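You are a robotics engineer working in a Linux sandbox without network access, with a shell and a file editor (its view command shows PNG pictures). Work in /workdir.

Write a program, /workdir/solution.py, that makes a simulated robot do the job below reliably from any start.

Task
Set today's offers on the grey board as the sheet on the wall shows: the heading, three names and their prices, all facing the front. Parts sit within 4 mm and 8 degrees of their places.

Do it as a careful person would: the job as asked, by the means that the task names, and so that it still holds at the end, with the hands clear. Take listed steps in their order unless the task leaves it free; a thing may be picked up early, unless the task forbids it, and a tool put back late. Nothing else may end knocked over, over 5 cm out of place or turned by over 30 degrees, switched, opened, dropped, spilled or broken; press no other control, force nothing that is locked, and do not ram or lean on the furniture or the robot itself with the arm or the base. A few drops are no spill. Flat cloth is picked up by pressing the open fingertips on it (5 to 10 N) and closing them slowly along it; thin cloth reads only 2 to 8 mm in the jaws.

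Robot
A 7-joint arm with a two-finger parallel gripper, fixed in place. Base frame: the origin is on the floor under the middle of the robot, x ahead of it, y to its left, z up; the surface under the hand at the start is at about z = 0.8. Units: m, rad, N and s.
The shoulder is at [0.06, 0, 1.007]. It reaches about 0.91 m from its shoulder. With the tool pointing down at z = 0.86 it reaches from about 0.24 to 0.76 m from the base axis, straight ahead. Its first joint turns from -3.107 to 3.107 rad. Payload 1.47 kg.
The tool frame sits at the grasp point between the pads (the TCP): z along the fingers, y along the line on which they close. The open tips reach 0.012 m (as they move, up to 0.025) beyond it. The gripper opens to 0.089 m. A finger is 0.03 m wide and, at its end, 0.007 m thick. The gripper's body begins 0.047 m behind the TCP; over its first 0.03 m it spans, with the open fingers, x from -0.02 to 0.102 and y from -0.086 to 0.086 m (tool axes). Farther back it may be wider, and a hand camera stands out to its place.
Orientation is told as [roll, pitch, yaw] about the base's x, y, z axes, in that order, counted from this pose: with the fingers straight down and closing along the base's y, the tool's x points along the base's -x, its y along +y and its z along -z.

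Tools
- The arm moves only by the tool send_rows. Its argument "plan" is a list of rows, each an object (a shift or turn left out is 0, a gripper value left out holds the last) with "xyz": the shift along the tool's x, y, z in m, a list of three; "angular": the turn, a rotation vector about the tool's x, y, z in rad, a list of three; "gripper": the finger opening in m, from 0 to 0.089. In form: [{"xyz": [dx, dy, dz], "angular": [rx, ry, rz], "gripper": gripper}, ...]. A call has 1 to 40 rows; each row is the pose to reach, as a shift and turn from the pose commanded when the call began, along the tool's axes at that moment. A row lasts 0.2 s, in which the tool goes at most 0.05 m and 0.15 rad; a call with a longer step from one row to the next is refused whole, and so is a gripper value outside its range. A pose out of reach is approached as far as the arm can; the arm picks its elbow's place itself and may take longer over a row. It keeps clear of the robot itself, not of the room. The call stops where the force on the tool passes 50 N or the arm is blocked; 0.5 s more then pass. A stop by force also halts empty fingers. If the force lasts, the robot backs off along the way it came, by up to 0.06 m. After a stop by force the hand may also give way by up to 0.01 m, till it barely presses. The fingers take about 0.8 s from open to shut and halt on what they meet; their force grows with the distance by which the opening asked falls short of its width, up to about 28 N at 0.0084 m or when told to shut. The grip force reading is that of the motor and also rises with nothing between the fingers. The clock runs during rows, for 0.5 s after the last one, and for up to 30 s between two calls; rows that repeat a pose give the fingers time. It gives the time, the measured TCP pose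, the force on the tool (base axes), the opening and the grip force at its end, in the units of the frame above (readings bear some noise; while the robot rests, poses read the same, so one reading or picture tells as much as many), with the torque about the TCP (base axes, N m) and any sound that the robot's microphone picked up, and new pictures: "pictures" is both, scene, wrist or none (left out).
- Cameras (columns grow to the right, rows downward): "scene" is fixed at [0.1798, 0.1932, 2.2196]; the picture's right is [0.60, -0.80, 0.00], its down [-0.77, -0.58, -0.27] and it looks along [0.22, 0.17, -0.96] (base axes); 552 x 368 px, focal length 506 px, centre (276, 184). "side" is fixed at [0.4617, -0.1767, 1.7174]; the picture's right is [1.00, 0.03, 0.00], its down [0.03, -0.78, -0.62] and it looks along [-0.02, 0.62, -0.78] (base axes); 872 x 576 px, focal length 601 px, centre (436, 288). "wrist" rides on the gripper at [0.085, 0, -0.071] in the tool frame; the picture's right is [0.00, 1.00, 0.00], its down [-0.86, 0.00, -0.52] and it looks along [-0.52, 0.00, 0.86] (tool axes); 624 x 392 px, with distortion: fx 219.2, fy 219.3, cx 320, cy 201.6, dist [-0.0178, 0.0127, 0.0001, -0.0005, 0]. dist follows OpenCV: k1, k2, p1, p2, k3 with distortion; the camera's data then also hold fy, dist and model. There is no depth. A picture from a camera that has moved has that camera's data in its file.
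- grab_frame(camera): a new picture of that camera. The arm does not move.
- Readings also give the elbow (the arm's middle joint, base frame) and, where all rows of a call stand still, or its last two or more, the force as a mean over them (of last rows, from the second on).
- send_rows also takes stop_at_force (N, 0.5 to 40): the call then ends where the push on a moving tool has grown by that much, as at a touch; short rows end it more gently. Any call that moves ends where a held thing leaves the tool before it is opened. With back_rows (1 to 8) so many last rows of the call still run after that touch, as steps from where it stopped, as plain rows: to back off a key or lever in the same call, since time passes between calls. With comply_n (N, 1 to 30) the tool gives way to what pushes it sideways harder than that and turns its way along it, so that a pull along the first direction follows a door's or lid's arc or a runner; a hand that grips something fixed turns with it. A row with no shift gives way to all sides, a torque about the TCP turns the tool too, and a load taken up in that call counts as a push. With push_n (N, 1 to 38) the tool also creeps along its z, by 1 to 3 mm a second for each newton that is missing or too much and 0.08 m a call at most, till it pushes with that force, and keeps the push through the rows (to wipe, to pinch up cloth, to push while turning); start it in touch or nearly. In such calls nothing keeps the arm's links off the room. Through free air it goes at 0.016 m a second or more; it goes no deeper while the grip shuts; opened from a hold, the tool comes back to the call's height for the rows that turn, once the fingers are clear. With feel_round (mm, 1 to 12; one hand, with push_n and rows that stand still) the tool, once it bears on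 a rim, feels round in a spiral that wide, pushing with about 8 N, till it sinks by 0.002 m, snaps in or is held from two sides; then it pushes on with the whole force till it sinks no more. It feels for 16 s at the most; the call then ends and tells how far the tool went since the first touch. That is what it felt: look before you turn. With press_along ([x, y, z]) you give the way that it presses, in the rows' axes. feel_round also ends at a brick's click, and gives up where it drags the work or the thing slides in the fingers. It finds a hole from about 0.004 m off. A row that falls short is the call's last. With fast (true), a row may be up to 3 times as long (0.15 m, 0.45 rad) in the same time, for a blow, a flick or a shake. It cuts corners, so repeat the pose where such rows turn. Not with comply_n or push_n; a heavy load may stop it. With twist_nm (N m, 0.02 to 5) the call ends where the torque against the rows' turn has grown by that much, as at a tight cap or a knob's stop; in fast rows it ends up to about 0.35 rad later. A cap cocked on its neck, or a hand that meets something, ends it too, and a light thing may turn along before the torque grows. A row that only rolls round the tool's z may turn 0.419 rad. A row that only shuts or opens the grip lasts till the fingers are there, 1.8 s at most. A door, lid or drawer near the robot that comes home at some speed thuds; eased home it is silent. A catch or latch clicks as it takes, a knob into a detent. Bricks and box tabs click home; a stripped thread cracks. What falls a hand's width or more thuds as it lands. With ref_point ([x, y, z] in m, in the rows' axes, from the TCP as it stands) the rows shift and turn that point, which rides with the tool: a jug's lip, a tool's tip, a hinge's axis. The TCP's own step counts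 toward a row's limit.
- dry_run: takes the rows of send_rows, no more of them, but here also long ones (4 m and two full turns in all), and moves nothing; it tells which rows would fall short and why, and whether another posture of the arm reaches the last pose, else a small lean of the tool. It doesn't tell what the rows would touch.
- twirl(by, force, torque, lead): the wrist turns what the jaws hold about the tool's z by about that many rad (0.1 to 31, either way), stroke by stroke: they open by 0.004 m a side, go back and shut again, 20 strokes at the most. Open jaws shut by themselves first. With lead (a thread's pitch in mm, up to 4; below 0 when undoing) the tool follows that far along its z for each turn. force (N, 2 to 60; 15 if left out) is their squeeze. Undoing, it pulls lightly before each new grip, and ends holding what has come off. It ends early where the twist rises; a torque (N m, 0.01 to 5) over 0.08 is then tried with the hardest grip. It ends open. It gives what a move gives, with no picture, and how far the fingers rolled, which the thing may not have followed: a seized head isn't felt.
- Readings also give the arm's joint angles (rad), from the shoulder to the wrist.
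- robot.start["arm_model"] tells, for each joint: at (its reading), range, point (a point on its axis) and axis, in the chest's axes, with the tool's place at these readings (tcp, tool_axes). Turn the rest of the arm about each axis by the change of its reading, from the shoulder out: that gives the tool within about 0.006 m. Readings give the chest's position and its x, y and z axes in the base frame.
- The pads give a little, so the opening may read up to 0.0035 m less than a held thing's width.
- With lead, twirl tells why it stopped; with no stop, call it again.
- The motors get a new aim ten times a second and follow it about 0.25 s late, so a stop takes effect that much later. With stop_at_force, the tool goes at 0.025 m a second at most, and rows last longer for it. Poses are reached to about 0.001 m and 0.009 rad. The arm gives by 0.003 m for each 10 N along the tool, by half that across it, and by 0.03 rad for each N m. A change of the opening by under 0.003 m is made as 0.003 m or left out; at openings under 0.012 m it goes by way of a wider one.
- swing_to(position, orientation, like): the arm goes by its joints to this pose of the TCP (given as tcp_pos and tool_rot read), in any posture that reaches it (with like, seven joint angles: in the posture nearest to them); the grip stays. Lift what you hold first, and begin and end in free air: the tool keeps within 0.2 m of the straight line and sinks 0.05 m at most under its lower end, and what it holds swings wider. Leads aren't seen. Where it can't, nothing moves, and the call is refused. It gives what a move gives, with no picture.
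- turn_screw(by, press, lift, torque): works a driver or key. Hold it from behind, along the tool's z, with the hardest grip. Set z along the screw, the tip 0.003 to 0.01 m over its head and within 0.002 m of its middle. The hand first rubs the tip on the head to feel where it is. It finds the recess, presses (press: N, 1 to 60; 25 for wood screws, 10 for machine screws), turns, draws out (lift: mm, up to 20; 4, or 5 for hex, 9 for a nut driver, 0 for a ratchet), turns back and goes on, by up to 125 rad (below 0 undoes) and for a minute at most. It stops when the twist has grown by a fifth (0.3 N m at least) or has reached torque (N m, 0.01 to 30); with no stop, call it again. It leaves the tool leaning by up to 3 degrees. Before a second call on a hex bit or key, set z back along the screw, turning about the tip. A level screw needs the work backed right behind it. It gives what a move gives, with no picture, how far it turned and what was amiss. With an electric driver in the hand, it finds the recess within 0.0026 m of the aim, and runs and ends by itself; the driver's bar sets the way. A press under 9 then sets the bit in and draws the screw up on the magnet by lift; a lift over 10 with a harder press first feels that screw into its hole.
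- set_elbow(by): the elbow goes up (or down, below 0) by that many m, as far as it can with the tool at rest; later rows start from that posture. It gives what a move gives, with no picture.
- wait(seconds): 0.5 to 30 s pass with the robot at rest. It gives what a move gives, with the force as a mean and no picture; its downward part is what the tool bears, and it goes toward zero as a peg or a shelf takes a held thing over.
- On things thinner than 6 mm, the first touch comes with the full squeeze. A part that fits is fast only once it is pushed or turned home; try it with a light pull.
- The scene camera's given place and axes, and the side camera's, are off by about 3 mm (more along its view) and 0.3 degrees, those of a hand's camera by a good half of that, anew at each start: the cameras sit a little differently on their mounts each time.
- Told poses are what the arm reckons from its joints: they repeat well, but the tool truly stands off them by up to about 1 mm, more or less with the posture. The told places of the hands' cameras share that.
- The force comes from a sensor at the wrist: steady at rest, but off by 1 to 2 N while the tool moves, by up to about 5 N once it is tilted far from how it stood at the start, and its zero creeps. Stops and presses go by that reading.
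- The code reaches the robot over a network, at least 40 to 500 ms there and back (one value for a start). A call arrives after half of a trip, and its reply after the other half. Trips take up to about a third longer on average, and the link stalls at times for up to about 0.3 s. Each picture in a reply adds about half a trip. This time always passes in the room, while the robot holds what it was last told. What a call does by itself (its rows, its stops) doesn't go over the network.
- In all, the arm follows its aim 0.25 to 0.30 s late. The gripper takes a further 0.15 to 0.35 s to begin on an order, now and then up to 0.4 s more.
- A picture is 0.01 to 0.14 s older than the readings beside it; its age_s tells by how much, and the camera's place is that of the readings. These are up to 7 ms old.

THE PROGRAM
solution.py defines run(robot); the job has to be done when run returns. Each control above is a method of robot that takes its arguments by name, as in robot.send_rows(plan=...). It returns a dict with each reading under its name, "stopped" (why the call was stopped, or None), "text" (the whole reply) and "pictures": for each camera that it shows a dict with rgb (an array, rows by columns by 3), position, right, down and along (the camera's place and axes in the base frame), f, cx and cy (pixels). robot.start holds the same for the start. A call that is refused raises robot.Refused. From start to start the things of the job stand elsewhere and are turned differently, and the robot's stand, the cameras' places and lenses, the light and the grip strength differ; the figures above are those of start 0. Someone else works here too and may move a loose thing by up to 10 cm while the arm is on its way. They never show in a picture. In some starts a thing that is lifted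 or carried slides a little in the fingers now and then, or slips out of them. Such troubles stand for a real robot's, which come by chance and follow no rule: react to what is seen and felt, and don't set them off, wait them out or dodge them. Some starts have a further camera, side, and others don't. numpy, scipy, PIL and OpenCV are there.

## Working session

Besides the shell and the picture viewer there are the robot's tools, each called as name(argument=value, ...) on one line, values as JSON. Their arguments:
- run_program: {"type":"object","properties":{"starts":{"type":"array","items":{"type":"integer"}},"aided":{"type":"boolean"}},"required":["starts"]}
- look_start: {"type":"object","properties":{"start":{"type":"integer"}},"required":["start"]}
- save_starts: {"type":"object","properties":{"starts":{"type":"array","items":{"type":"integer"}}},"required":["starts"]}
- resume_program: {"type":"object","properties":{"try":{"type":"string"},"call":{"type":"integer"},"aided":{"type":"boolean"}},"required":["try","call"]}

Start 0 reads:
time_s: 0.0
tcp_pos: [0.2556, 0.3933, 1.0761]
tool_rot: [0.0, 0.0, 0.0]
ft_force: [0.0, 0.0, 0.0]
wrist_torque: [0.0, 0.0, 0.0]
opening: 0.0889
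grip_force: 0.0
joint angles: [1.093, -0.134, 0.016, 1.874, 0.002, 1.401, -2.033]
elbow: [0.0651, 0.012, 1.3038]
chest position: [0.0001, -0.0001, 1.0071]
chest axes: [[1.0, 0.0, 0.0], [0.0, 1.0, 0.0], [0.0, 0.0, 1.0]]
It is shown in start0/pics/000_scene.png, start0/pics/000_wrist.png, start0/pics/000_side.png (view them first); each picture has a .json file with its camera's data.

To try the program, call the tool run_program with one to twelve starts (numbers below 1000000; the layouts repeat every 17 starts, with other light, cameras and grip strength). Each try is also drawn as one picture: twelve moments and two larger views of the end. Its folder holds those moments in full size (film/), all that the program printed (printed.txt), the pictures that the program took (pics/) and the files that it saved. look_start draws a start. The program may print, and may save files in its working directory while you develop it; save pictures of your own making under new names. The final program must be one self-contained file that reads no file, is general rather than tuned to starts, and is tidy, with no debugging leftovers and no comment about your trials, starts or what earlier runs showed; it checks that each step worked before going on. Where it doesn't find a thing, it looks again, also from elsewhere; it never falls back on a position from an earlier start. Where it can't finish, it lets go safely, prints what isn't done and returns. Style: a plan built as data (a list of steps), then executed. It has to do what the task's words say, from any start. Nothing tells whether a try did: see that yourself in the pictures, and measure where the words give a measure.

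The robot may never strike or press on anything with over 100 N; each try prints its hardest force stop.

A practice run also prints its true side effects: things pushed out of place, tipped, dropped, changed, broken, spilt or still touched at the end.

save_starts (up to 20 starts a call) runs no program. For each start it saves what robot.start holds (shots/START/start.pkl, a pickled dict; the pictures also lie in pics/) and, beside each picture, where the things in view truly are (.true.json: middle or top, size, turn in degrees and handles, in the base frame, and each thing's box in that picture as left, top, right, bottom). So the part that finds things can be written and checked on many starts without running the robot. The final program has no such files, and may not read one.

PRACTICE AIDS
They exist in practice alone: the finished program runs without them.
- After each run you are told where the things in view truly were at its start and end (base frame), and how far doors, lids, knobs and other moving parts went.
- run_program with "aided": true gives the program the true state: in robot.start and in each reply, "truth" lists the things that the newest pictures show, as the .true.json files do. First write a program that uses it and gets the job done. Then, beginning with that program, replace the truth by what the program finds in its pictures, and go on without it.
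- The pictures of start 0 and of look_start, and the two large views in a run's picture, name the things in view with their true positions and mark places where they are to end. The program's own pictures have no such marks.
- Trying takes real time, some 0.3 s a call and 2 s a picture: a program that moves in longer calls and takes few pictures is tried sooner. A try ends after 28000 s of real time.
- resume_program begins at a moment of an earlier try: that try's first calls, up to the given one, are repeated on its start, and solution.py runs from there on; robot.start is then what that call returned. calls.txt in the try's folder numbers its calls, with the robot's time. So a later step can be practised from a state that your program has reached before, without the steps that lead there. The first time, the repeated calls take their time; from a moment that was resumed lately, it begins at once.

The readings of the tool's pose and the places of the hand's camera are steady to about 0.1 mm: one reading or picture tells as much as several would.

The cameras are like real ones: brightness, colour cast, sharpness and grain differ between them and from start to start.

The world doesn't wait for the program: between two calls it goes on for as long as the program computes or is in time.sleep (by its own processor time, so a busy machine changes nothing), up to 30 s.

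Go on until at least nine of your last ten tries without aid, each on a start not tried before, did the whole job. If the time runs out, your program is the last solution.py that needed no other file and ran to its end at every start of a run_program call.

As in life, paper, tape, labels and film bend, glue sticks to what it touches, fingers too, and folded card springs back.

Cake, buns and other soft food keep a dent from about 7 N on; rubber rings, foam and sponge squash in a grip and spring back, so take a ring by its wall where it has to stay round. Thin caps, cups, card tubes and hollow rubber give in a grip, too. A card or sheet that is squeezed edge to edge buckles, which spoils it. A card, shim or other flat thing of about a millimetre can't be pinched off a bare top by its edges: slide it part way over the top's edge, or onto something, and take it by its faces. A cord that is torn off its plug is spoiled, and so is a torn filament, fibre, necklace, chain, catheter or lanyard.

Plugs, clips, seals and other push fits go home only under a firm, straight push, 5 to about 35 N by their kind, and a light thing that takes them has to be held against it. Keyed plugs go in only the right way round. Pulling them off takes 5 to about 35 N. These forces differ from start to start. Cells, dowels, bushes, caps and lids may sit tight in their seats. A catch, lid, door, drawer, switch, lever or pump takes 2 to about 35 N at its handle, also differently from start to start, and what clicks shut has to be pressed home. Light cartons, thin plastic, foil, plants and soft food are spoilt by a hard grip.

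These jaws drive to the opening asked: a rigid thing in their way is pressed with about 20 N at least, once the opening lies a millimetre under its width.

```bash
cd /workdir; ls -laR . | head -50; cat start0/pics/*.json; nproc; python3 -c "import cv2, scipy, numpy, PIL, sys; print(cv2.__version__, scipy.__version__, numpy.__version__, PIL.__version__, sys.version)"
```

```text
.:
total 16
drwxr-xr-x  4 agent agent 4096 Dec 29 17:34 .
drwxr-xr-x 22 root  root  4096 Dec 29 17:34 ..
drwxr-xr-x  2 agent agent 4096 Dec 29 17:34 pics
drwxr-xr-x  3 agent agent 4096 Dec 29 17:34 start0

./pics:
total 8
drwxr-xr-x 2 agent agent 4096 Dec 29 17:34 .
drwxr-xr-x 4 agent agent 4096 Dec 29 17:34 ..

./start0:
total 12
drwxr-xr-x 3 agent agent 4096 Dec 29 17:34 .
drwxr-xr-x 4 agent agent 4096 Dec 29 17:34 ..
drwxr-xr-x 2 agent agent 4096 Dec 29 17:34 pics

./start0/pics:
total 1340
drwxr-xr-x 2 agent agent   4096 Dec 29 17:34 .
drwxr-xr-x 3 agent agent   4096 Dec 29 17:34 ..
-rw-r--r-- 1 agent agent    197 Jan  1  1970 000_scene.json
-rw-r--r-- 1 agent agent 305918 Jan  1  1970 000_scene.png
-rw-r--r-- 1 agent agent    198 Jan  1  1970 000_side.json
-rw-r--r-- 1 agent agent 747040 Jan  1  1970 000_side.png
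-rw-r--r-- 1 agent agent    274 Jan  1  1970 000_wrist.json
-rw-r--r-- 1 agent agent 293312 Jan  1  1970 000_wrist.png
{"position": [0.1798, 0.1932, 2.2196], "right": [0.6046, -0.7965, 0.0], "down": [-0.7663, -0.5817, -0.2728], "along": [0.2173, 0.165, -0.9621], "f": 505.5, "cx": 276.0, "cy": 184.0, "age_s": 0.093}{"position": [0.4617, -0.1767, 1.7174], "right": [0.9995, 0.0327, 0.0], "down": [0.0256, -0.7809, -0.6242], "along": [-0.0204, 0.6239, -0.7813], "f": 600.7, "cx": 436.0, "cy": 288.0, "age_s": 0.116}{"position": [0.1708, 0.3941, 1.1464], "right": [-0.0005, 1.0, -0.0006], "down": [0.856, 0.0007, 0.5169], "along": [0.5169, -0.0003, -0.856], "f": 219.2, "cx": 320.0, "cy": 201.6, "fy": 219.3, "dist": [-0.0178, 0.0127, 0.0001, -0.0005, 0], "model": "radial", "age_s": 0.099}2
4.12.0 1.16.1 2.3.5 12.3.0 3.13.15 (main, Aug  5 2026, 12:25:43) [GCC 15.3.0]
```

View /workdir/start0/pics/000_scene.png

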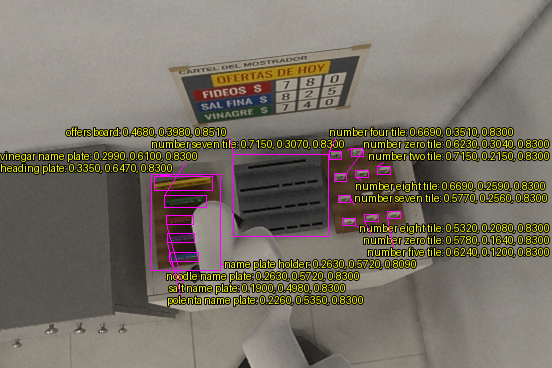

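View /workdir/start0/pics/000_wrist.png

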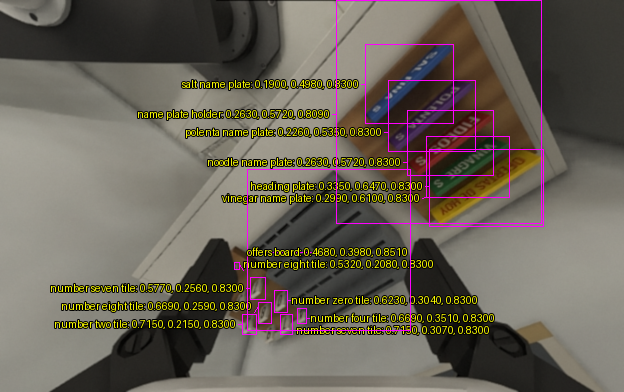

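View /workdir/start0/pics/000_side.png

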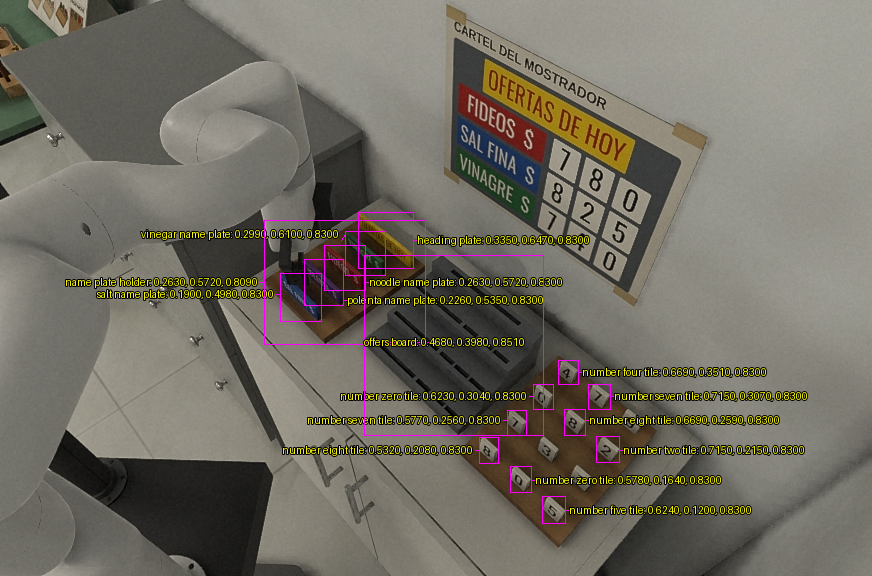

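save_starts(starts=[0,1,2,3,4,5,6,7,8,9,10,11,12,13,14,15,16])

```text
shots/0: start.pkl, pics/000_scene.true.json, pics/000_wrist.true.json, pics/000_side.true.json
shots/1: start.pkl, pics/000_scene.true.json, pics/000_wrist.true.json, pics/000_side.true.json
shots/2: start.pkl, pics/000_scene.true.json, pics/000_wrist.true.json, pics/000_side.true.json
shots/3: start.pkl, pics/000_scene.true.json, pics/000_wrist.true.json, pics/000_side.true.json
shots/4: start.pkl, pics/000_scene.true.json, pics/000_wrist.true.json, pics/000_side.true.json
shots/5: start.pkl, pics/000_scene.true.json, pics/000_wrist.true.json, pics/000_side.true.json
shots/6: start.pkl, pics/000_scene.true.json, pics/000_wrist.true.json, pics/000_side.true.json
shots/7: start.pkl, pics/000_scene.true.json, pics/000_wrist.true.json, pics/000_side.true.json
shots/8: start.pkl, pics/000_scene.true.json, pics/000_wrist.true.json, pics/000_side.true.json
shots/9: start.pkl, pics/000_scene.true.json, pics/000_wrist.true.json, pics/000_side.true.json
shots/10: start.pkl, pics/000_scene.true.json, pics/000_wrist.true.json, pics/000_side.true.json
shots/11: start.pkl, pics/000_scene.true.json, pics/000_wrist.true.json, pics/000_side.true.json
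shots/12: start.pkl, pics/000_scene.true.json, pics/000_wrist.true.json, pics/000_side.true.json
shots/13: start.pkl, pics/000_scene.true.json, pics/000_wrist.true.json, pics/000_side.true.json
shots/14: start.pkl, pics/000_scene.true.json, pics/000_wrist.true.json, pics/000_side.true.json
shots/15: start.pkl, pics/000_scene.true.json, pics/000_wrist.true.json, pics/000_side.true.json
shots/16: start.pkl, pics/000_scene.true.json, pics/000_wrist.true.json, pics/000_side.true.json
```

```bash
cd /workdir; ls shots/0 shots/0/pics shots/1/pics; cat shots/0/pics/000_side.true.json; python3 -c "
import pickle
d=pickle.load(open('shots/0/start.pkl','rb'))
for k,v in d.items():
    if k=='pictures':
        for c,p in v.items(): print(c,{a:(b if a!='rgb' else b.shape) for a,b in p.items()})
    else: print(k,v)
"
```

```text
shots/0:
pics
start.pkl

shots/0/pics:
000_scene.json
000_scene.png
000_scene.true.json
000_side.json
000_side.png
000_side.true.json
000_wrist.json
000_wrist.png
000_wrist.true.json

shots/1/pics:
000_scene.json
000_scene.png
000_scene.true.json
000_side.json
000_side.png
000_side.true.json
000_wrist.json
000_wrist.png
000_wrist.true.json
{"time_s": 0.0, "things": [{"name": "heading plate", "centre": [0.335, 0.647, 0.83], "size": [0.16, 0.008, 0.048], "yaw": -44.0, "tilt": 0, "foot_top_z": [0.806, 0.854], "box": [358, 212, 413, 268]}, {"name": "noodle name plate", "centre": [0.263, 0.572, 0.83], "size": [0.11, 0.008, 0.048], "yaw": -44.0, "tilt": 0, "foot_top_z": [0.806, 0.854], "box": [324, 245, 365, 290]}, {"name": "number seven tile", "centre": [0.577, 0.256, 0.83], "size": [0.03, 0.008, 0.048], "yaw": -44.0, "tilt": 0, "foot_top_z": [0.806, 0.854], "box": [507, 410, 526, 435]}, {"name": "number eight tile", "centre": [0.532, 0.208, 0.83], "size": [0.03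, 0.008, 0.048], "yaw": -44.0, "tilt": 0, "foot_top_z": [0.806, 0.854], "box": [479, 437, 498, 463]}, {"name": "number zero tile", "centre": [0.578, 0.164, 0.83], "size": [0.03, 0.008, 0.048], "yaw": -44.0, "tilt": 0, "foot_top_z": [0.806, 0.854], "box": [510, 466, 531, 492]}, {"name": "salt name plate", "centre": [0.19, 0.498, 0.83], "size": [0.11, 0.008, 0.048], "yaw": -44.0, "tilt": 0, "foot_top_z": [0.806, 0.854], "box": [280, 273, 321, 321]}, {"name": "number eight tile", "centre": [0.669, 0.259, 0.83], "size": [0.03, 0.008, 0.048], "yaw": -44.0, "tilt": 0, "foot_top_z": [0.806, 0.854], "box": [564, 409, 585, 435]}, {"name": "number two tile", "centre": [0.715, 0.215, 0.83], "size": [0.03, 0.008, 0.048], "yaw": -44.0, "tilt": 0, "foot_top_z": [0.806, 0.854], "box": [596, 436, 619, 462]}, {"name": "number five tile", "centre": [0.624, 0.12, 0.83], "size": [0.03, 0.008, 0.048], "yaw": -44.0, "tilt": 0, "foot_top_z": [0.806, 0.854], "box": [542, 496, 565, 523]}, {"name": "vinegar name plate", "centre": [0.299, 0.61, 0.83], "size": [0.11, 0.008, 0.048], "yaw": -44.0, "tilt": 0, "foot_top_z": [0.806, 0.854], "box": [345, 231, 385, 275]}, {"name": "number seven tile", "centre": [0.715, 0.307, 0.83], "size": [0.03, 0.008, 0.048], "yaw": -44.0, "tilt": 0, "foot_top_z": [0.806, 0.854], "box": [588, 384, 610, 409]}, {"name": "number four tile", "centre": [0.669, 0.351, 0.83], "size": [0.03, 0.008, 0.048], "yaw": -44.0, "tilt": 0, "foot_top_z": [0.806, 0.854], "box": [558, 360, 578, 384]}, {"name": "number zero tile", "centre": [0.623, 0.304, 0.83], "size": [0.03, 0.008, 0.048], "yaw": -44.0, "tilt": 0, "foot_top_z": [0.806, 0.854], "box": [533, 384, 553, 409]}, {"name": "polenta name plate", "centre": [0.226, 0.535, 0.83], "size": [0.11, 0.008, 0.048], "yaw": -44.0, "tilt": 0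, "foot_top_z": [0.806, 0.854], "box": [304, 259, 343, 305]}, {"name": "name plate holder", "centre": [0.263, 0.572, 0.809], "size": [0.19, 0.25, 0.018], "yaw": -44.0, "tilt": 0, "foot_top_z": [0.8, 0.818], "box": [264, 220, 425, 344]}, {"name": "offers board", "centre": [0.468, 0.398, 0.851], "size": [0.24, 0.191, 0.102], "yaw": -45.0, "tilt": 0, "foot_top_z": [0.8, 0.902], "box": [364, 255, 543, 435]}]}stopped None
text time_s: 0.0
tcp_pos: [0.2556, 0.3933, 1.0761]
tool_rot: [0.0, 0.0, 0.0]
ft_force: [0.0, 0.0, 0.0]
wrist_torque: [0.0, 0.0, 0.0]
opening: 0.0889
grip_force: 0.0
joint angles: [1.093, -0.134, 0.016, 1.874, 0.002, 1.401, -2.033]
elbow: [0.0651, 0.012, 1.3038]
chest position: [0.0001, -0.0001, 1.0071]
chest axes: [[1.0, 0.0, 0.0], [0.0, 1.0, 0.0], [0.0, 0.0, 1.0]]
time_s 0.0
tcp_pos [0.2556, 0.3933, 1.0761]
tool_rot [0.0, 0.0, 0.0]
ft_force [0.0, 0.0, 0.0]
wrist_torque [0.0, 0.0, 0.0]
opening 0.0889
grip_force 0.0
joint angles [1.093, -0.134, 0.016, 1.874, 0.002, 1.401, -2.033]
elbow [0.0651, 0.012, 1.3038]
chest position [0.0001, -0.0001, 1.0071]
chest axes [[1.0, 0.0, 0.0], [0.0, 1.0, 0.0], [0.0, 0.0, 1.0]]
scene {'position': array([0.1798, 0.1932, 2.2196]), 'right': array([ 0.6046, -0.7965,  0.    ]), 'down': array([-0.7663, -0.5817, -0.2728]), 'along': array([ 0.2173,  0.165 , -0.9621]), 'f': 505.5, 'cx': 276.0, 'cy': 184.0, 'age_s': 0.093, 'rgb': (368, 552, 3)}
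wrist {'position': array([0.1708, 0.3941, 1.1464]), 'right': array([-5.e-04,  1.e+00, -6.e-04]), 'down': array([8.560e-01, 7.000e-04, 5.169e-01]), 'along': array([ 5.169e-01, -3.000e-04, -8.560e-01]), 'f': 219.2, 'cx': 320.0, 'cy': 201.6, 'fy': 219.3, 'dist': array([-0.0178,  0.0127,  0.0001, -0.0005,  0.    ]), 'model': 'radial', 'age_s': 0.099, 'rgb': (392, 624, 3)}
side {'position': array([ 0.4617, -0.1767,  1.7174]), 'right': array([0.9995, 0.0327, 0.    ]), 'down': array([ 0.0256, -0.7809, -0.6242]), 'along': array([-0.0204,  0.6239, -0.7813]), 'f': 600.7, 'cx': 436.0, 'cy': 288.0, 'age_s': 0.116, 'rgb': (576, 872, 3)}
arm_model {'at': [1.0931, -0.13491, 0.01501, 1.87518, 0.00192, 1.4015, -2.03418], 'range': [[-3.05433, 3.05433], [-2.02458, 2.05949], [-3.05433, 3.05433], [-0.05236, 3.15905], [-3.05433, 3.05433], [-1.65806, 3.10669], [-3.05433, 3.05433]], 'point': [[0.06, 0.0, 0.0], [0.06, 0.0, 0.0], [0.0419, -0.035, 0.2903], [0.0651, 0.0116, 0.2974], [0.2216, 0.3253, 0.316], [0.2216, 0.3253, 0.316], [0.2556, 0.3933, 0.219]], 'axis': [[0.0, 0.0, 1.0], [-0.8881, 0.4597, 0.0], [-0.0618, -0.1195, 0.9909], [-0.8948, 0.4465, -0.002], [0.4404, 0.8818, -0.1687], [-0.8946, 0.4468, -0.0002], [0.0, -0.0003, -1.0]], 'slides': [False, False, False, False, False, False, False], 'tcp': [0.2556, 0.3933, 0.0692], 'tool_axes': [[-1.0, -0.0002, 0.0], [-0.0002, 1.0, -0.0003], [0.0, -0.0003, -1.0]]}
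```

```bash
cd /workdir; mkdir -p tmp; python3 -c "
import pickle,json,numpy as np,glob,cv2
for s in range(17):
    d=pickle.load(open(f'shots/{s}/start.pkl','rb'))
    print('==',s,d['tcp_pos'],d['tool_rot'],d['joint angles'],d['chest position'],list(d['pictures']))
    for c,p in d['pictures'].items(): print('   ',c,p['position'],p['along'],p['f'],p['rgb'].shape, p.get('dist'))
    T={}
    for f in glob.glob(f'shots/{s}/pics/*.true.json'):
        for t in json.load(open(f))['things']: T[(t['name'],tuple(t['centre']))]=t
    for t in T.values():
        if 'tile' not in t['name']: print('      ',t['name'],t['centre'],t['size'],t['yaw'],t['tilt'])
    print('      ',[(t['name'].split()[1],t['yaw']) for t in T.values() if 'tile' in t['name']])
"
```

```text
== 0 [0.2556, 0.3933, 1.0761] [0.0, 0.0, 0.0] [1.093, -0.134, 0.016, 1.874, 0.002, 1.401, -2.033] [0.0001, -0.0001, 1.0071] ['scene', 'wrist', 'side']
    scene [0.1798 0.1932 2.2196] [ 0.2173  0.165  -0.9621] 505.5 (368, 552, 3) None
    wrist [0.1708 0.3941 1.1464] [ 5.169e-01 -3.000e-04 -8.560e-01] 219.2 (392, 624, 3) [-0.0178  0.0127  0.0001 -0.0005  0.    ]
    side [ 0.4617 -0.1767  1.7174] [-0.0204  0.6239 -0.7813] 600.7 (576, 872, 3) None
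       heading plate [0.335, 0.647, 0.83] [0.16, 0.008, 0.048] -44.0 0
       noodle name plate [0.263, 0.572, 0.83] [0.11, 0.008, 0.048] -44.0 0
       salt name plate [0.19, 0.498, 0.83] [0.11, 0.008, 0.048] -44.0 0
       vinegar name plate [0.299, 0.61, 0.83] [0.11, 0.008, 0.048] -44.0 0
       polenta name plate [0.226, 0.535, 0.83] [0.11, 0.008, 0.048] -44.0 0
       name plate holder [0.263, 0.572, 0.809] [0.19, 0.25, 0.018] -44.0 0
       offers board [0.468, 0.398, 0.851] [0.24, 0.191, 0.102] -45.0 0
       [('seven', -44.0), ('eight', -44.0), ('zero', -44.0), ('eight', -44.0), ('two', -44.0), ('five', -44.0), ('seven', -44.0), ('four', -44.0), ('zero', -44.0)]
== 1 [0.3847, 0.2394, 1.1036] [-0.002, 0.002, 0.0] [0.805, -0.248, -0.143, 1.906, -0.037, 1.484, -2.473] [-0.0001, -0.0001, 1.0071] ['scene', 'wrist', 'side']
    scene [0.4451 0.1825 1.8921] [ 0.0365  0.2109 -0.9768] 310.1 (368, 552, 3) None
    wrist [0.2993 0.2401 1.1737] [ 0.5168 -0.0015 -0.8561] 219.2 (392, 624, 3) [-0.0178  0.0127  0.0001 -0.0005  0.    ]
    side [-0.1181  0.5279  1.6882] [ 0.6237 -0.1741 -0.762 ] 573.9 (576, 872, 3) None
       heading plate [0.353, 0.651, 0.83] [0.16, 0.008, 0.048] -40.0 0
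       noodle name plate [0.285, 0.572, 0.83] [0.11, 0.008, 0.048] -40.0 0
       salt name plate [0.218, 0.493, 0.83] [0.11, 0.008, 0.048] -40.0 0
       vinegar name plate [0.319, 0.612, 0.83] [0.11, 0.008, 0.048] -40.0 0
       offers board [0.504, 0.433, 0.851] [0.24, 0.191, 0.102] -45.0 0
       [('seven', -42.0), ('eight', -42.0), ('zero', -42.0), ('eight', -42.0), ('two', -42.0), ('five', -42.0), ('seven', -42.0), ('four', -42.0), ('zero', -42.0), ('three', -42.0), ('tile', -42.0)]
== 2 [0.2532, 0.3874, 1.1744] [0.002, 0.0, 0.0] [1.091, -0.093, 0.016, 1.545, 0.002, 1.688, -2.035] [0.0, 0.0, 1.007] ['scene', 'wrist', 'side']
    scene [0.3193 0.1074 1.8768] [ 0.1438  0.2247 -0.9638] 328.0 (368, 552, 3) None
    wrist [0.1672 0.3875 1.2447] [ 0.5176  0.001  -0.8556] 219.2 (392, 624, 3) [-0.0178  0.0127  0.0001 -0.0005  0.    ]
    side [-0.2574  0.5292  1.5017] [ 0.7698 -0.2556 -0.5848] 593.4 (576, 872, 3) None
       heading plate [0.392, 0.591, 0.83] [0.16, 0.008, 0.048] -54.0 0
       noodle name plate [0.308, 0.53, 0.83] [0.11, 0.008, 0.048] -54.0 0
       salt name plate [0.224, 0.468, 0.83] [0.11, 0.008, 0.048] -54.0 0
       vinegar name plate [0.35, 0.56, 0.83] [0.11, 0.008, 0.048] -54.0 0
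       polenta name plate [0.266, 0.499, 0.83] [0.11, 0.008, 0.048] -54.0 0
       name plate holder [0.308, 0.53, 0.809] [0.19, 0.25, 0.018] -54.0 0
       offers board [0.504, 0.362, 0.851] [0.24, 0.191, 0.102] -45.0 0
       [('seven', -47.0), ('eight', -47.0), ('zero', -47.0), ('eight', -47.0), ('two', -47.0), ('five', -47.0), ('seven', -47.0), ('four', -47.0), ('zero', -47.0)]
== 3 [0.3455, 0.1124, 1.1746] [0.0, 0.0, 0.0] [1.288, -0.642, -0.536, 1.892, -0.321, 1.81, -2.375] [0.0001, -0.0001, 1.0069] ['scene', 'wrist', 'side']
    scene [ 0.3132 -0.0325  1.8888] [ 0.1253  0.2804 -0.9517] 353.9 (368, 552, 3) None
    wrist [0.2606 0.1132 1.2449] [ 5.172e-01  8.000e-04 -8.559e-01] 219.2 (392, 624, 3) [-0.0178  0.0127  0.0001 -0.0005  0.    ]
    side [-0.2704  0.4213  1.563 ] [ 0.7435 -0.2216 -0.6309] 600.7 (576, 872, 3) None
       heading plate [0.347, 0.524, 0.83] [0.16, 0.008, 0.048] -46.0 0
       noodle name plate [0.272, 0.452, 0.83] [0.11, 0.008, 0.048] -46.0 0
       salt name plate [0.197, 0.38, 0.83] [0.11, 0.008, 0.048] -46.0 0
       vinegar name plate [0.309, 0.488, 0.83] [0.11, 0.008, 0.048] -46.0 0
       offers board [0.468, 0.256, 0.851] [0.24, 0.191, 0.102] -45.0 0
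       [('seven', -49.0), ('eight', -49.0), ('zero', -49.0), ('eight', -49.0), ('two', -49.0), ('five', -49.0), ('seven', -49.0), ('four', -49.0), ('zero', -49.0)]
== 4 [0.4185, -0.0478, 1.1588] [0.0, 0.0, 0.0] [-1.546, -0.728, 0.838, 1.792, 0.539, 1.843, 2.447] [0.0, -0.0001, 1.0069] ['scene', 'wrist', 'side']
    scene [0.421  0.0784 1.8961] [ 0.1519  0.2426 -0.9581] 419.8 (368, 552, 3) None
    wrist [ 0.3334 -0.0471  1.2293] [ 0.5179 -0.0017 -0.8555] 219.2 (392, 624, 3) [-0.0178  0.0127  0.0001 -0.0005  0.    ]
    side [-0.1607  0.5072  2.0243] [ 0.558  -0.1837 -0.8093] 791.3 (576, 872, 3) None
       heading plate [0.454, 0.54, 0.83] [0.16, 0.008, 0.048] -42.0 0
       noodle name plate [0.385, 0.463, 0.83] [0.11, 0.008, 0.048] -42.0 0
       salt name plate [0.315, 0.385, 0.83] [0.11, 0.008, 0.048] -42.0 0
       vinegar name plate [0.419, 0.502, 0.83] [0.11, 0.008, 0.048] -42.0 0
       [('seven', -55.0), ('eight', -55.0), ('zero', -55.0), ('eight', -55.0), ('two', -55.0), ('five', -55.0), ('seven', -55.0), ('four', -55.0), ('zero', -55.0)]
== 5 [0.3936, 0.3611, 1.0806] [0.0, 0.0, 0.0] [0.826, 0.045, 0.0, 1.663, 0.0, 1.435, -2.316] [0.0002, 0.0, 1.007] ['scene', 'wrist', 'side']
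    scene [0.3094 0.1541 1.9254] [ 0.156   0.1144 -0.9811] 427.9 (368, 552, 3) None
    wrist [0.3086 0.3615 1.1508] [ 5.174e-01  8.000e-04 -8.558e-01] 219.2 (392, 624, 3) [-0.0178  0.0127  0.0001 -0.0005  0.    ]
    side [-0.2364  0.3652  1.6471] [ 0.7286 -0.0499 -0.6831] 635.1 (576, 872, 3) None
       heading plate [0.365, 0.553, 0.83] [0.16, 0.008, 0.048] -46.0 0
       noodle name plate [0.29, 0.481, 0.83] [0.11, 0.008, 0.048] -46.0 0
       salt name plate [0.216, 0.408, 0.83] [0.11, 0.008, 0.048] -46.0 0
       vinegar name plate [0.328, 0.517, 0.83] [0.11, 0.008, 0.048] -46.0 0
       offers board [0.468, 0.256, 0.851] [0.24, 0.191, 0.102] -45.0 0
       polenta name plate [0.253, 0.444, 0.83] [0.11, 0.008, 0.048] -46.0 0
       name plate holder [0.29, 0.481, 0.809] [0.19, 0.25, 0.018] -46.0 0
       [('seven', -47.0), ('eight', -47.0), ('zero', -47.0), ('eight', -47.0), ('two', -47.0), ('five', -47.0), ('seven', -47.0), ('four', -47.0), ('zero', -47.0)]
== 6 [0.4301, 0.0956, 1.1695] [0.0, -0.002, -0.002] [1.525, -0.527, -0.866, 1.712, -0.403, 1.773, -2.494] [-0.0001, 0.0001, 1.0071] ['scene', 'wrist', 'side']
    scene [ 0.4325 -0.0875  1.8572] [-0.0089  0.3724 -0.928 ] 336.3 (368, 552, 3) None
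    wrist [0.3442 0.0956 1.24  ] [ 0.5187 -0.0013 -0.8549] 219.2 (392, 624, 3) [-0.0178  0.0127  0.0001 -0.0005  0.    ]
    side [-0.3564  0.4665  1.4523] [ 0.8122 -0.2552 -0.5246] 627.9 (576, 872, 3) None
       heading plate [0.317, 0.529, 0.83] [0.16, 0.008, 0.048] -46.0 0
       noodle name plate [0.242, 0.457, 0.83] [0.11, 0.008, 0.048] -46.0 0
       salt name plate [0.166, 0.386, 0.83] [0.11, 0.008, 0.048] -46.0 0
       vinegar name plate [0.279, 0.493, 0.83] [0.11, 0.008, 0.048] -46.0 0
       offers board [0.433, 0.292, 0.851] [0.24, 0.191, 0.102] -45.0 0
       [('seven', -49.0), ('eight', -49.0), ('zero', -49.0), ('eight', -49.0), ('two', -49.0), ('five', -49.0), ('seven', -49.0), ('four', -49.0), ('zero', -49.0), ('three', -49.0), ('one', -49.0)]
== 7 [0.2174, 0.3181, 1.0686] [0.0, 0.0, -0.002] [1.098, -0.421, 0.01, 2.159, 0.005, 1.403, -2.033] [0.0001, 0.0001, 1.0071] ['scene', 'wrist', 'side']
    scene [0.1243 0.2143 2.2704] [ 0.1931  0.1309 -0.9724] 505.5 (368, 552, 3) None
    wrist [0.1322 0.3176 1.139 ] [ 5.160e-01 -2.000e-04 -8.566e-01] 219.2 (392, 624, 3) [-0.0178  0.0127  0.0001 -0.0005  0.    ]
    side [-0.4122  0.5698  1.5142] [ 0.7971 -0.2284 -0.559 ] 650.3 (576, 872, 3) None
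       heading plate [0.278, 0.685, 0.83] [0.16, 0.008, 0.048] -42.0 0
       noodle name plate [0.208, 0.607, 0.83] [0.11, 0.008, 0.048] -42.0 0
       salt name plate [0.139, 0.53, 0.83] [0.11, 0.008, 0.048] -42.0 0
       vinegar name plate [0.243, 0.646, 0.83] [0.11, 0.008, 0.048] -42.0 0
       offers board [0.398, 0.398, 0.851] [0.24, 0.191, 0.102] -45.0 0
       polenta name plate [0.174, 0.569, 0.83] [0.11, 0.008, 0.048] -42.0 0
       name plate holder [0.208, 0.607, 0.809] [0.19, 0.25, 0.018] -42.0 0
       [('seven', -52.0), ('eight', -52.0), ('zero', -52.0), ('eight', -52.0), ('two', -52.0), ('five', -52.0), ('seven', -52.0), ('four', -52.0), ('zero', -52.0)]
== 8 [0.2125, 0.3146, 1.0846] [0.0, 0.002, 0.0] [1.117, -0.433, 0.002, 2.122, 0.002, 1.454, -2.023] [0.0001, 0.0, 1.0073] ['scene', 'wrist', 'side']
    scene [0.3597 0.1645 1.8844] [ 0.0856  0.2078 -0.9744] 330.9 (368, 552, 3) None
    wrist [0.1267 0.3145 1.1548] [ 0.5163  0.0009 -0.8564] 219.2 (392, 624, 3) [-0.0178  0.0127  0.0001 -0.0005  0.    ]
    side [-0.2005  0.7121  1.5108] [ 0.6921 -0.3776 -0.6151] 570.0 (576, 872, 3) None
       heading plate [0.358, 0.633, 0.83] [0.16, 0.008, 0.048] -55.0 0
       noodle name plate [0.274, 0.573, 0.83] [0.11, 0.008, 0.048] -55.0 0
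       salt name plate [0.189, 0.512, 0.83] [0.11, 0.008, 0.048] -55.0 0
       vinegar name plate [0.316, 0.603, 0.83] [0.11, 0.008, 0.048] -55.0 0
       polenta name plate [0.231, 0.543, 0.83] [0.11, 0.008, 0.048] -55.0 0
       name plate holder [0.274, 0.573, 0.809] [0.19, 0.25, 0.018] -55.0 0
       offers board [0.468, 0.398, 0.851] [0.24, 0.191, 0.102] -45.0 0
       [('seven', -38.0), ('eight', -38.0), ('zero', -38.0), ('eight', -38.0), ('two', -38.0), ('five', -38.0), ('seven', -38.0), ('four', -38.0), ('zero', -38.0)]
== 9 [0.2437, 0.3221, 1.1485] [0.0, 0.0, 0.002] [1.03, -0.325, 0.017, 1.847, 0.005, 1.62, -2.096] [-0.0001, 0.0001, 1.007] ['scene', 'wrist', 'side']
    scene [0.3117 0.2106 1.8729] [ 0.3332  0.1079 -0.9367] 415.8 (368, 552, 3) None
    wrist [0.1582 0.3224 1.219 ] [ 0.516   0.0013 -0.8566] 219.2 (392, 624, 3) [-0.0178  0.0127  0.0001 -0.0005  0.    ]
    side [0.0132 0.759  1.5508] [ 0.6023 -0.451  -0.6587] 582.3 (576, 872, 3) None
       heading plate [0.449, 0.574, 0.83] [0.16, 0.008, 0.048] -49.0 0
       noodle name plate [0.37, 0.506, 0.83] [0.11, 0.008, 0.048] -49.0 0
       salt name plate [0.291, 0.439, 0.83] [0.11, 0.008, 0.048] -49.0 0
       vinegar name plate [0.409, 0.54, 0.83] [0.11, 0.008, 0.048] -49.0 0
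       polenta name plate [0.33, 0.472, 0.83] [0.11, 0.008, 0.048] -49.0 0
       name plate holder [0.37, 0.506, 0.809] [0.19, 0.25, 0.018] -49.0 0
       [('seven', -46.0), ('eight', -46.0), ('zero', -46.0), ('eight', -46.0), ('two', -46.0), ('five', -46.0), ('seven', -46.0), ('four', -46.0), ('zero', -46.0)]
== 10 [0.3907, 0.0314, 1.1448] [0.002, -0.002, -0.002] [1.525, -0.883, -0.761, 1.913, -0.595, 1.888, -2.368] [0.0, 0.0001, 1.007] ['scene', 'wrist', 'side']
    scene [0.3064 0.214  1.8938] [ 0.2623  0.1717 -0.9496] 489.6 (368, 552, 3) None
    wrist [0.305  0.0313 1.2149] [ 0.5177  0.0022 -0.8555] 219.2 (392, 624, 3) [-0.0178  0.0127  0.0001 -0.0005  0.    ]
    side [-0.0794  0.6307  1.6507] [ 0.6085 -0.3232 -0.7248] 615.4 (576, 872, 3) None
       heading plate [0.419, 0.621, 0.83] [0.16, 0.008, 0.048] -42.0 0
       noodle name plate [0.35, 0.544, 0.83] [0.11, 0.008, 0.048] -42.0 0
       salt name plate [0.28, 0.466, 0.83] [0.11, 0.008, 0.048] -42.0 0
       vinegar name plate [0.384, 0.583, 0.83] [0.11, 0.008, 0.048] -42.0 0
       [('seven', -46.0), ('eight', -46.0), ('zero', -46.0), ('eight', -46.0), ('two', -46.0), ('five', -46.0), ('seven', -46.0), ('four', -46.0), ('zero', -46.0), ('three', -46.0)]
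== 11 [0.333, 0.3976, 1.1195] [0.0, 0.0, 0.0] [0.929, 0.031, 0.04, 1.566, -0.002, 1.543, -2.171] [0.0, -0.0001, 1.007] ['scene', 'wrist', 'side']
    scene [0.2702 0.3832 1.8775] [ 0.2211 -0.0192 -0.9751] 381.1 (368, 552, 3) None
    wrist [0.2475 0.3973 1.1899] [ 0.5177 -0.     -0.8556] 219.2 (392, 624, 3) [-0.0178  0.0127  0.0001 -0.0005  0.    ]
    side [-0.2692  0.6093  1.4517] [ 0.7951 -0.2711 -0.5426] 602.3 (576, 872, 3) None
       heading plate [0.373, 0.633, 0.83] [0.16, 0.008, 0.048] -50.0 0
       noodle name plate [0.293, 0.566, 0.83] [0.11, 0.008, 0.048] -50.0 0
       salt name plate [0.213, 0.5, 0.83] [0.11, 0.008, 0.048] -50.0 0
       vinegar name plate [0.333, 0.6, 0.83] [0.11, 0.008, 0.048] -50.0 0
       offers board [0.468, 0.398, 0.851] [0.24, 0.191, 0.102] -45.0 0
       polenta name plate [0.253, 0.533, 0.83] [0.11, 0.008, 0.048] -50.0 0
       name plate holder [0.293, 0.566, 0.809] [0.19, 0.25, 0.018] -50.0 0
       [('seven', -48.0), ('eight', -48.0), ('zero', -48.0), ('eight', -48.0), ('two', -48.0), ('five', -48.0), ('seven', -48.0), ('four', -48.0), ('zero', -48.0)]
== 12 [0.3011, 0.1103, 1.1727] [0.002, 0.0, -0.002] [1.065, -0.7, -0.344, 1.99, -0.223, 1.815, -2.396] [-0.0001, -0.0001, 1.007] ['scene', 'wrist', 'side']
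    scene [0.2411 0.3206 1.8776] [ 0.1838  0.0247 -0.9827] 338.8 (368, 552, 3) None
    wrist [0.2163 0.1104 1.2429] [ 5.171e-01  8.000e-04 -8.559e-01] 219.2 (392, 624, 3) [-0.0178  0.0127  0.0001 -0.0005  0.    ]
    side [-0.7713  0.5582  2.1336] [ 0.7127 -0.1141 -0.6921] 791.3 (576, 872, 3) None
       heading plate [0.277, 0.567, 0.83] [0.16, 0.008, 0.048] -45.0 0
       noodle name plate [0.202, 0.494, 0.83] [0.11, 0.008, 0.048] -45.0 0
       salt name plate [0.128, 0.421, 0.83] [0.11, 0.008, 0.048] -45.0 0
       vinegar name plate [0.239, 0.531, 0.83] [0.11, 0.008, 0.048] -45.0 0
       [('seven', -50.0), ('eight', -50.0), ('zero', -50.0), ('eight', -50.0), ('two', -50.0), ('five', -50.0), ('seven', -50.0), ('four', -50.0), ('zero', -50.0), ('three', -50.0)]
== 13 [0.393, 0.2443, 1.1085] [0.0, 0.0, 0.0] [0.756, -0.213, -0.106, 1.861, -0.023, 1.494, -2.487] [0.0001, -0.0, 1.007] ['scene', 'wrist', 'side']
    scene [0.3293 0.215  1.9071] [ 0.1101  0.1006 -0.9888] 390.2 (368, 552, 3) None
    wrist [0.3086 0.2438 1.1788] [ 0.5182 -0.002  -0.8553] 219.2 (392, 624, 3) [-0.0178  0.0127  0.0001 -0.0005  0.    ]
    side [-0.2452  0.5056  1.5873] [ 0.7266 -0.2459 -0.6416] 632.8 (576, 872, 3) None
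       heading plate [0.359, 0.595, 0.83] [0.16, 0.008, 0.048] -36.0 0
       noodle name plate [0.297, 0.511, 0.83] [0.11, 0.008, 0.048] -36.0 0
       salt name plate [0.235, 0.427, 0.83] [0.11, 0.008, 0.048] -36.0 0
       vinegar name plate [0.328, 0.553, 0.83] [0.11, 0.008, 0.048] -36.0 0
       offers board [0.468, 0.327, 0.851] [0.24, 0.191, 0.102] -45.0 0
       polenta name plate [0.266, 0.469, 0.83] [0.11, 0.008, 0.048] -36.0 0
       [('seven', -45.0), ('eight', -45.0), ('zero', -45.0), ('eight', -45.0), ('two', -45.0), ('five', -45.0), ('seven', -45.0), ('four', -45.0), ('zero', -45.0), ('three', -45.0)]
== 14 [0.0966, 0.4523, 1.1373] [0.0, 0.0, -0.002] [1.442, -0.054, 0.047, 1.613, 0.002, 1.583, -1.651] [-0.0, -0.0001, 1.0071] ['scene', 'wrist', 'side']
    scene [0.2012 0.2842 1.8786] [ 0.2698  0.1236 -0.9549] 451.6 (368, 552, 3) None
    wrist [0.0122 0.4526 1.2078] [ 0.5169 -0.002  -0.856 ] 219.2 (392, 624, 3) [-0.0178  0.0127  0.0001 -0.0005  0.    ]
    side [-0.1831  0.8306  1.5015] [ 0.6251 -0.4888 -0.6085] 586.6 (576, 872, 3) None
       heading plate [0.254, 0.621, 0.83] [0.16, 0.008, 0.048] -38.0 0
       noodle name plate [0.19, 0.54, 0.83] [0.11, 0.008, 0.048] -38.0 0
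       salt name plate [0.125, 0.458, 0.83] [0.11, 0.008, 0.048] -38.0 0
       vinegar name plate [0.222, 0.58, 0.83] [0.11, 0.008, 0.048] -38.0 0
       polenta name plate [0.158, 0.499, 0.83] [0.11, 0.008, 0.048] -38.0 0
       name plate holder [0.19, 0.54, 0.809] [0.19, 0.25, 0.018] -38.0 0
       offers board [0.398, 0.398, 0.851] [0.24, 0.191, 0.102] -45.0 0
       [('seven', -42.0), ('eight', -42.0), ('zero', -42.0), ('eight', -42.0), ('two', -42.0), ('five', -42.0), ('seven', -42.0), ('four', -42.0), ('zero', -42.0)]
== 15 [0.2004, 0.3068, 1.0935] [0.0, 0.0, 0.0] [1.134, -0.471, 0.005, 2.126, 0.003, 1.487, -2.004] [0.0002, 0.0, 1.0071] ['scene', 'wrist', 'side']
    scene [0.2379 0.3378 1.8908] [ 0.2024 -0.0136 -0.9792] 373.0 (368, 552, 3) None
    wrist [0.1153 0.3073 1.164 ] [ 0.516   0.001  -0.8565] 219.2 (392, 624, 3) [-0.0178  0.0127  0.0001 -0.0005  0.    ]
    side [-0.2326  0.7281  1.4843] [ 0.6934 -0.42   -0.5855] 581.0 (576, 872, 3) None
       heading plate [0.318, 0.61, 0.83] [0.16, 0.008, 0.048] -52.0 0
       noodle name plate [0.236, 0.546, 0.83] [0.11, 0.008, 0.048] -52.0 0
       salt name plate [0.154, 0.481, 0.83] [0.11, 0.008, 0.048] -52.0 0
       vinegar name plate [0.277, 0.578, 0.83] [0.11, 0.008, 0.048] -52.0 0
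       polenta name plate [0.195, 0.514, 0.83] [0.11, 0.008, 0.048] -52.0 0
       offers board [0.433, 0.362, 0.851] [0.24, 0.191, 0.102] -45.0 0
       name plate holder [0.236, 0.546, 0.809] [0.19, 0.25, 0.018] -52.0 0
       [('seven', -51.0), ('eight', -51.0), ('zero', -51.0), ('eight', -51.0), ('two', -51.0), ('five', -51.0), ('seven', -51.0), ('four', -51.0), ('zero', -51.0)]
== 16 [0.163, 0.4244, 1.0817] [0.0, 0.0, 0.0] [1.325, -0.143, 0.007, 1.868, 0.002, 1.415, -1.81] [-0.0, -0.0002, 1.0069] ['scene', 'wrist', 'side']
    scene [0.2956 0.0581 1.8901] [ 0.2173  0.1744 -0.9604] 418.8 (368, 552, 3) None
    wrist [0.0774 0.4248 1.1517] [ 5.179e-01 -4.000e-04 -8.554e-01] 219.2 (392, 624, 3) [-0.0178  0.0127  0.0001 -0.0005  0.    ]
    side [-0.4326  0.7815  2.2684] [ 0.5518 -0.3276 -0.7669] 791.3 (576, 872, 3) None
       heading plate [0.389, 0.499, 0.83] [0.16, 0.008, 0.048] -35.0 0
       noodle name plate [0.329, 0.413, 0.83] [0.11, 0.008, 0.048] -35.0 0
       salt name plate [0.27, 0.328, 0.83] [0.11, 0.008, 0.048] -35.0 0
       vinegar name plate [0.359, 0.456, 0.83] [0.11, 0.008, 0.048] -35.0 0
       polenta name plate [0.3, 0.371, 0.83] [0.11, 0.008, 0.048] -35.0 0
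       name plate holder [0.329, 0.413, 0.809] [0.19, 0.25, 0.018] -35.0 0
       [('seven', -39.0), ('eight', -39.0), ('zero', -39.0), ('eight', -39.0), ('two', -39.0), ('five', -39.0), ('seven', -39.0), ('four', -39.0), ('zero', -39.0)]
```

```bash
cd /workdir; python3 -c "
import pickle,numpy as np,cv2
for cam in ['scene','side','wrist']:
  ims=[]
  for s in range(17):
    d=pickle.load(open(f'shots/{s}/start.pkl','rb'))
    im=d['pictures'][cam]['rgb'][:,:,::-1].copy()
    im=cv2.resize(im,(552,368),interpolation=cv2.INTER_AREA)
    cv2.putText(im,str(s),(5,25),0,0.8,(0,255,255),2)
    ims.append(im)
  ims.append(np.zeros_like(ims[0]))
  for k in range(2):
    cv2.imwrite(f'tmp/all_{cam}_{k}.png',np.vstack([np.hstack(ims[k*9+i*3:k*9+i*3+3]) for i in range(3)]))
"
```

```text
(no output)
```

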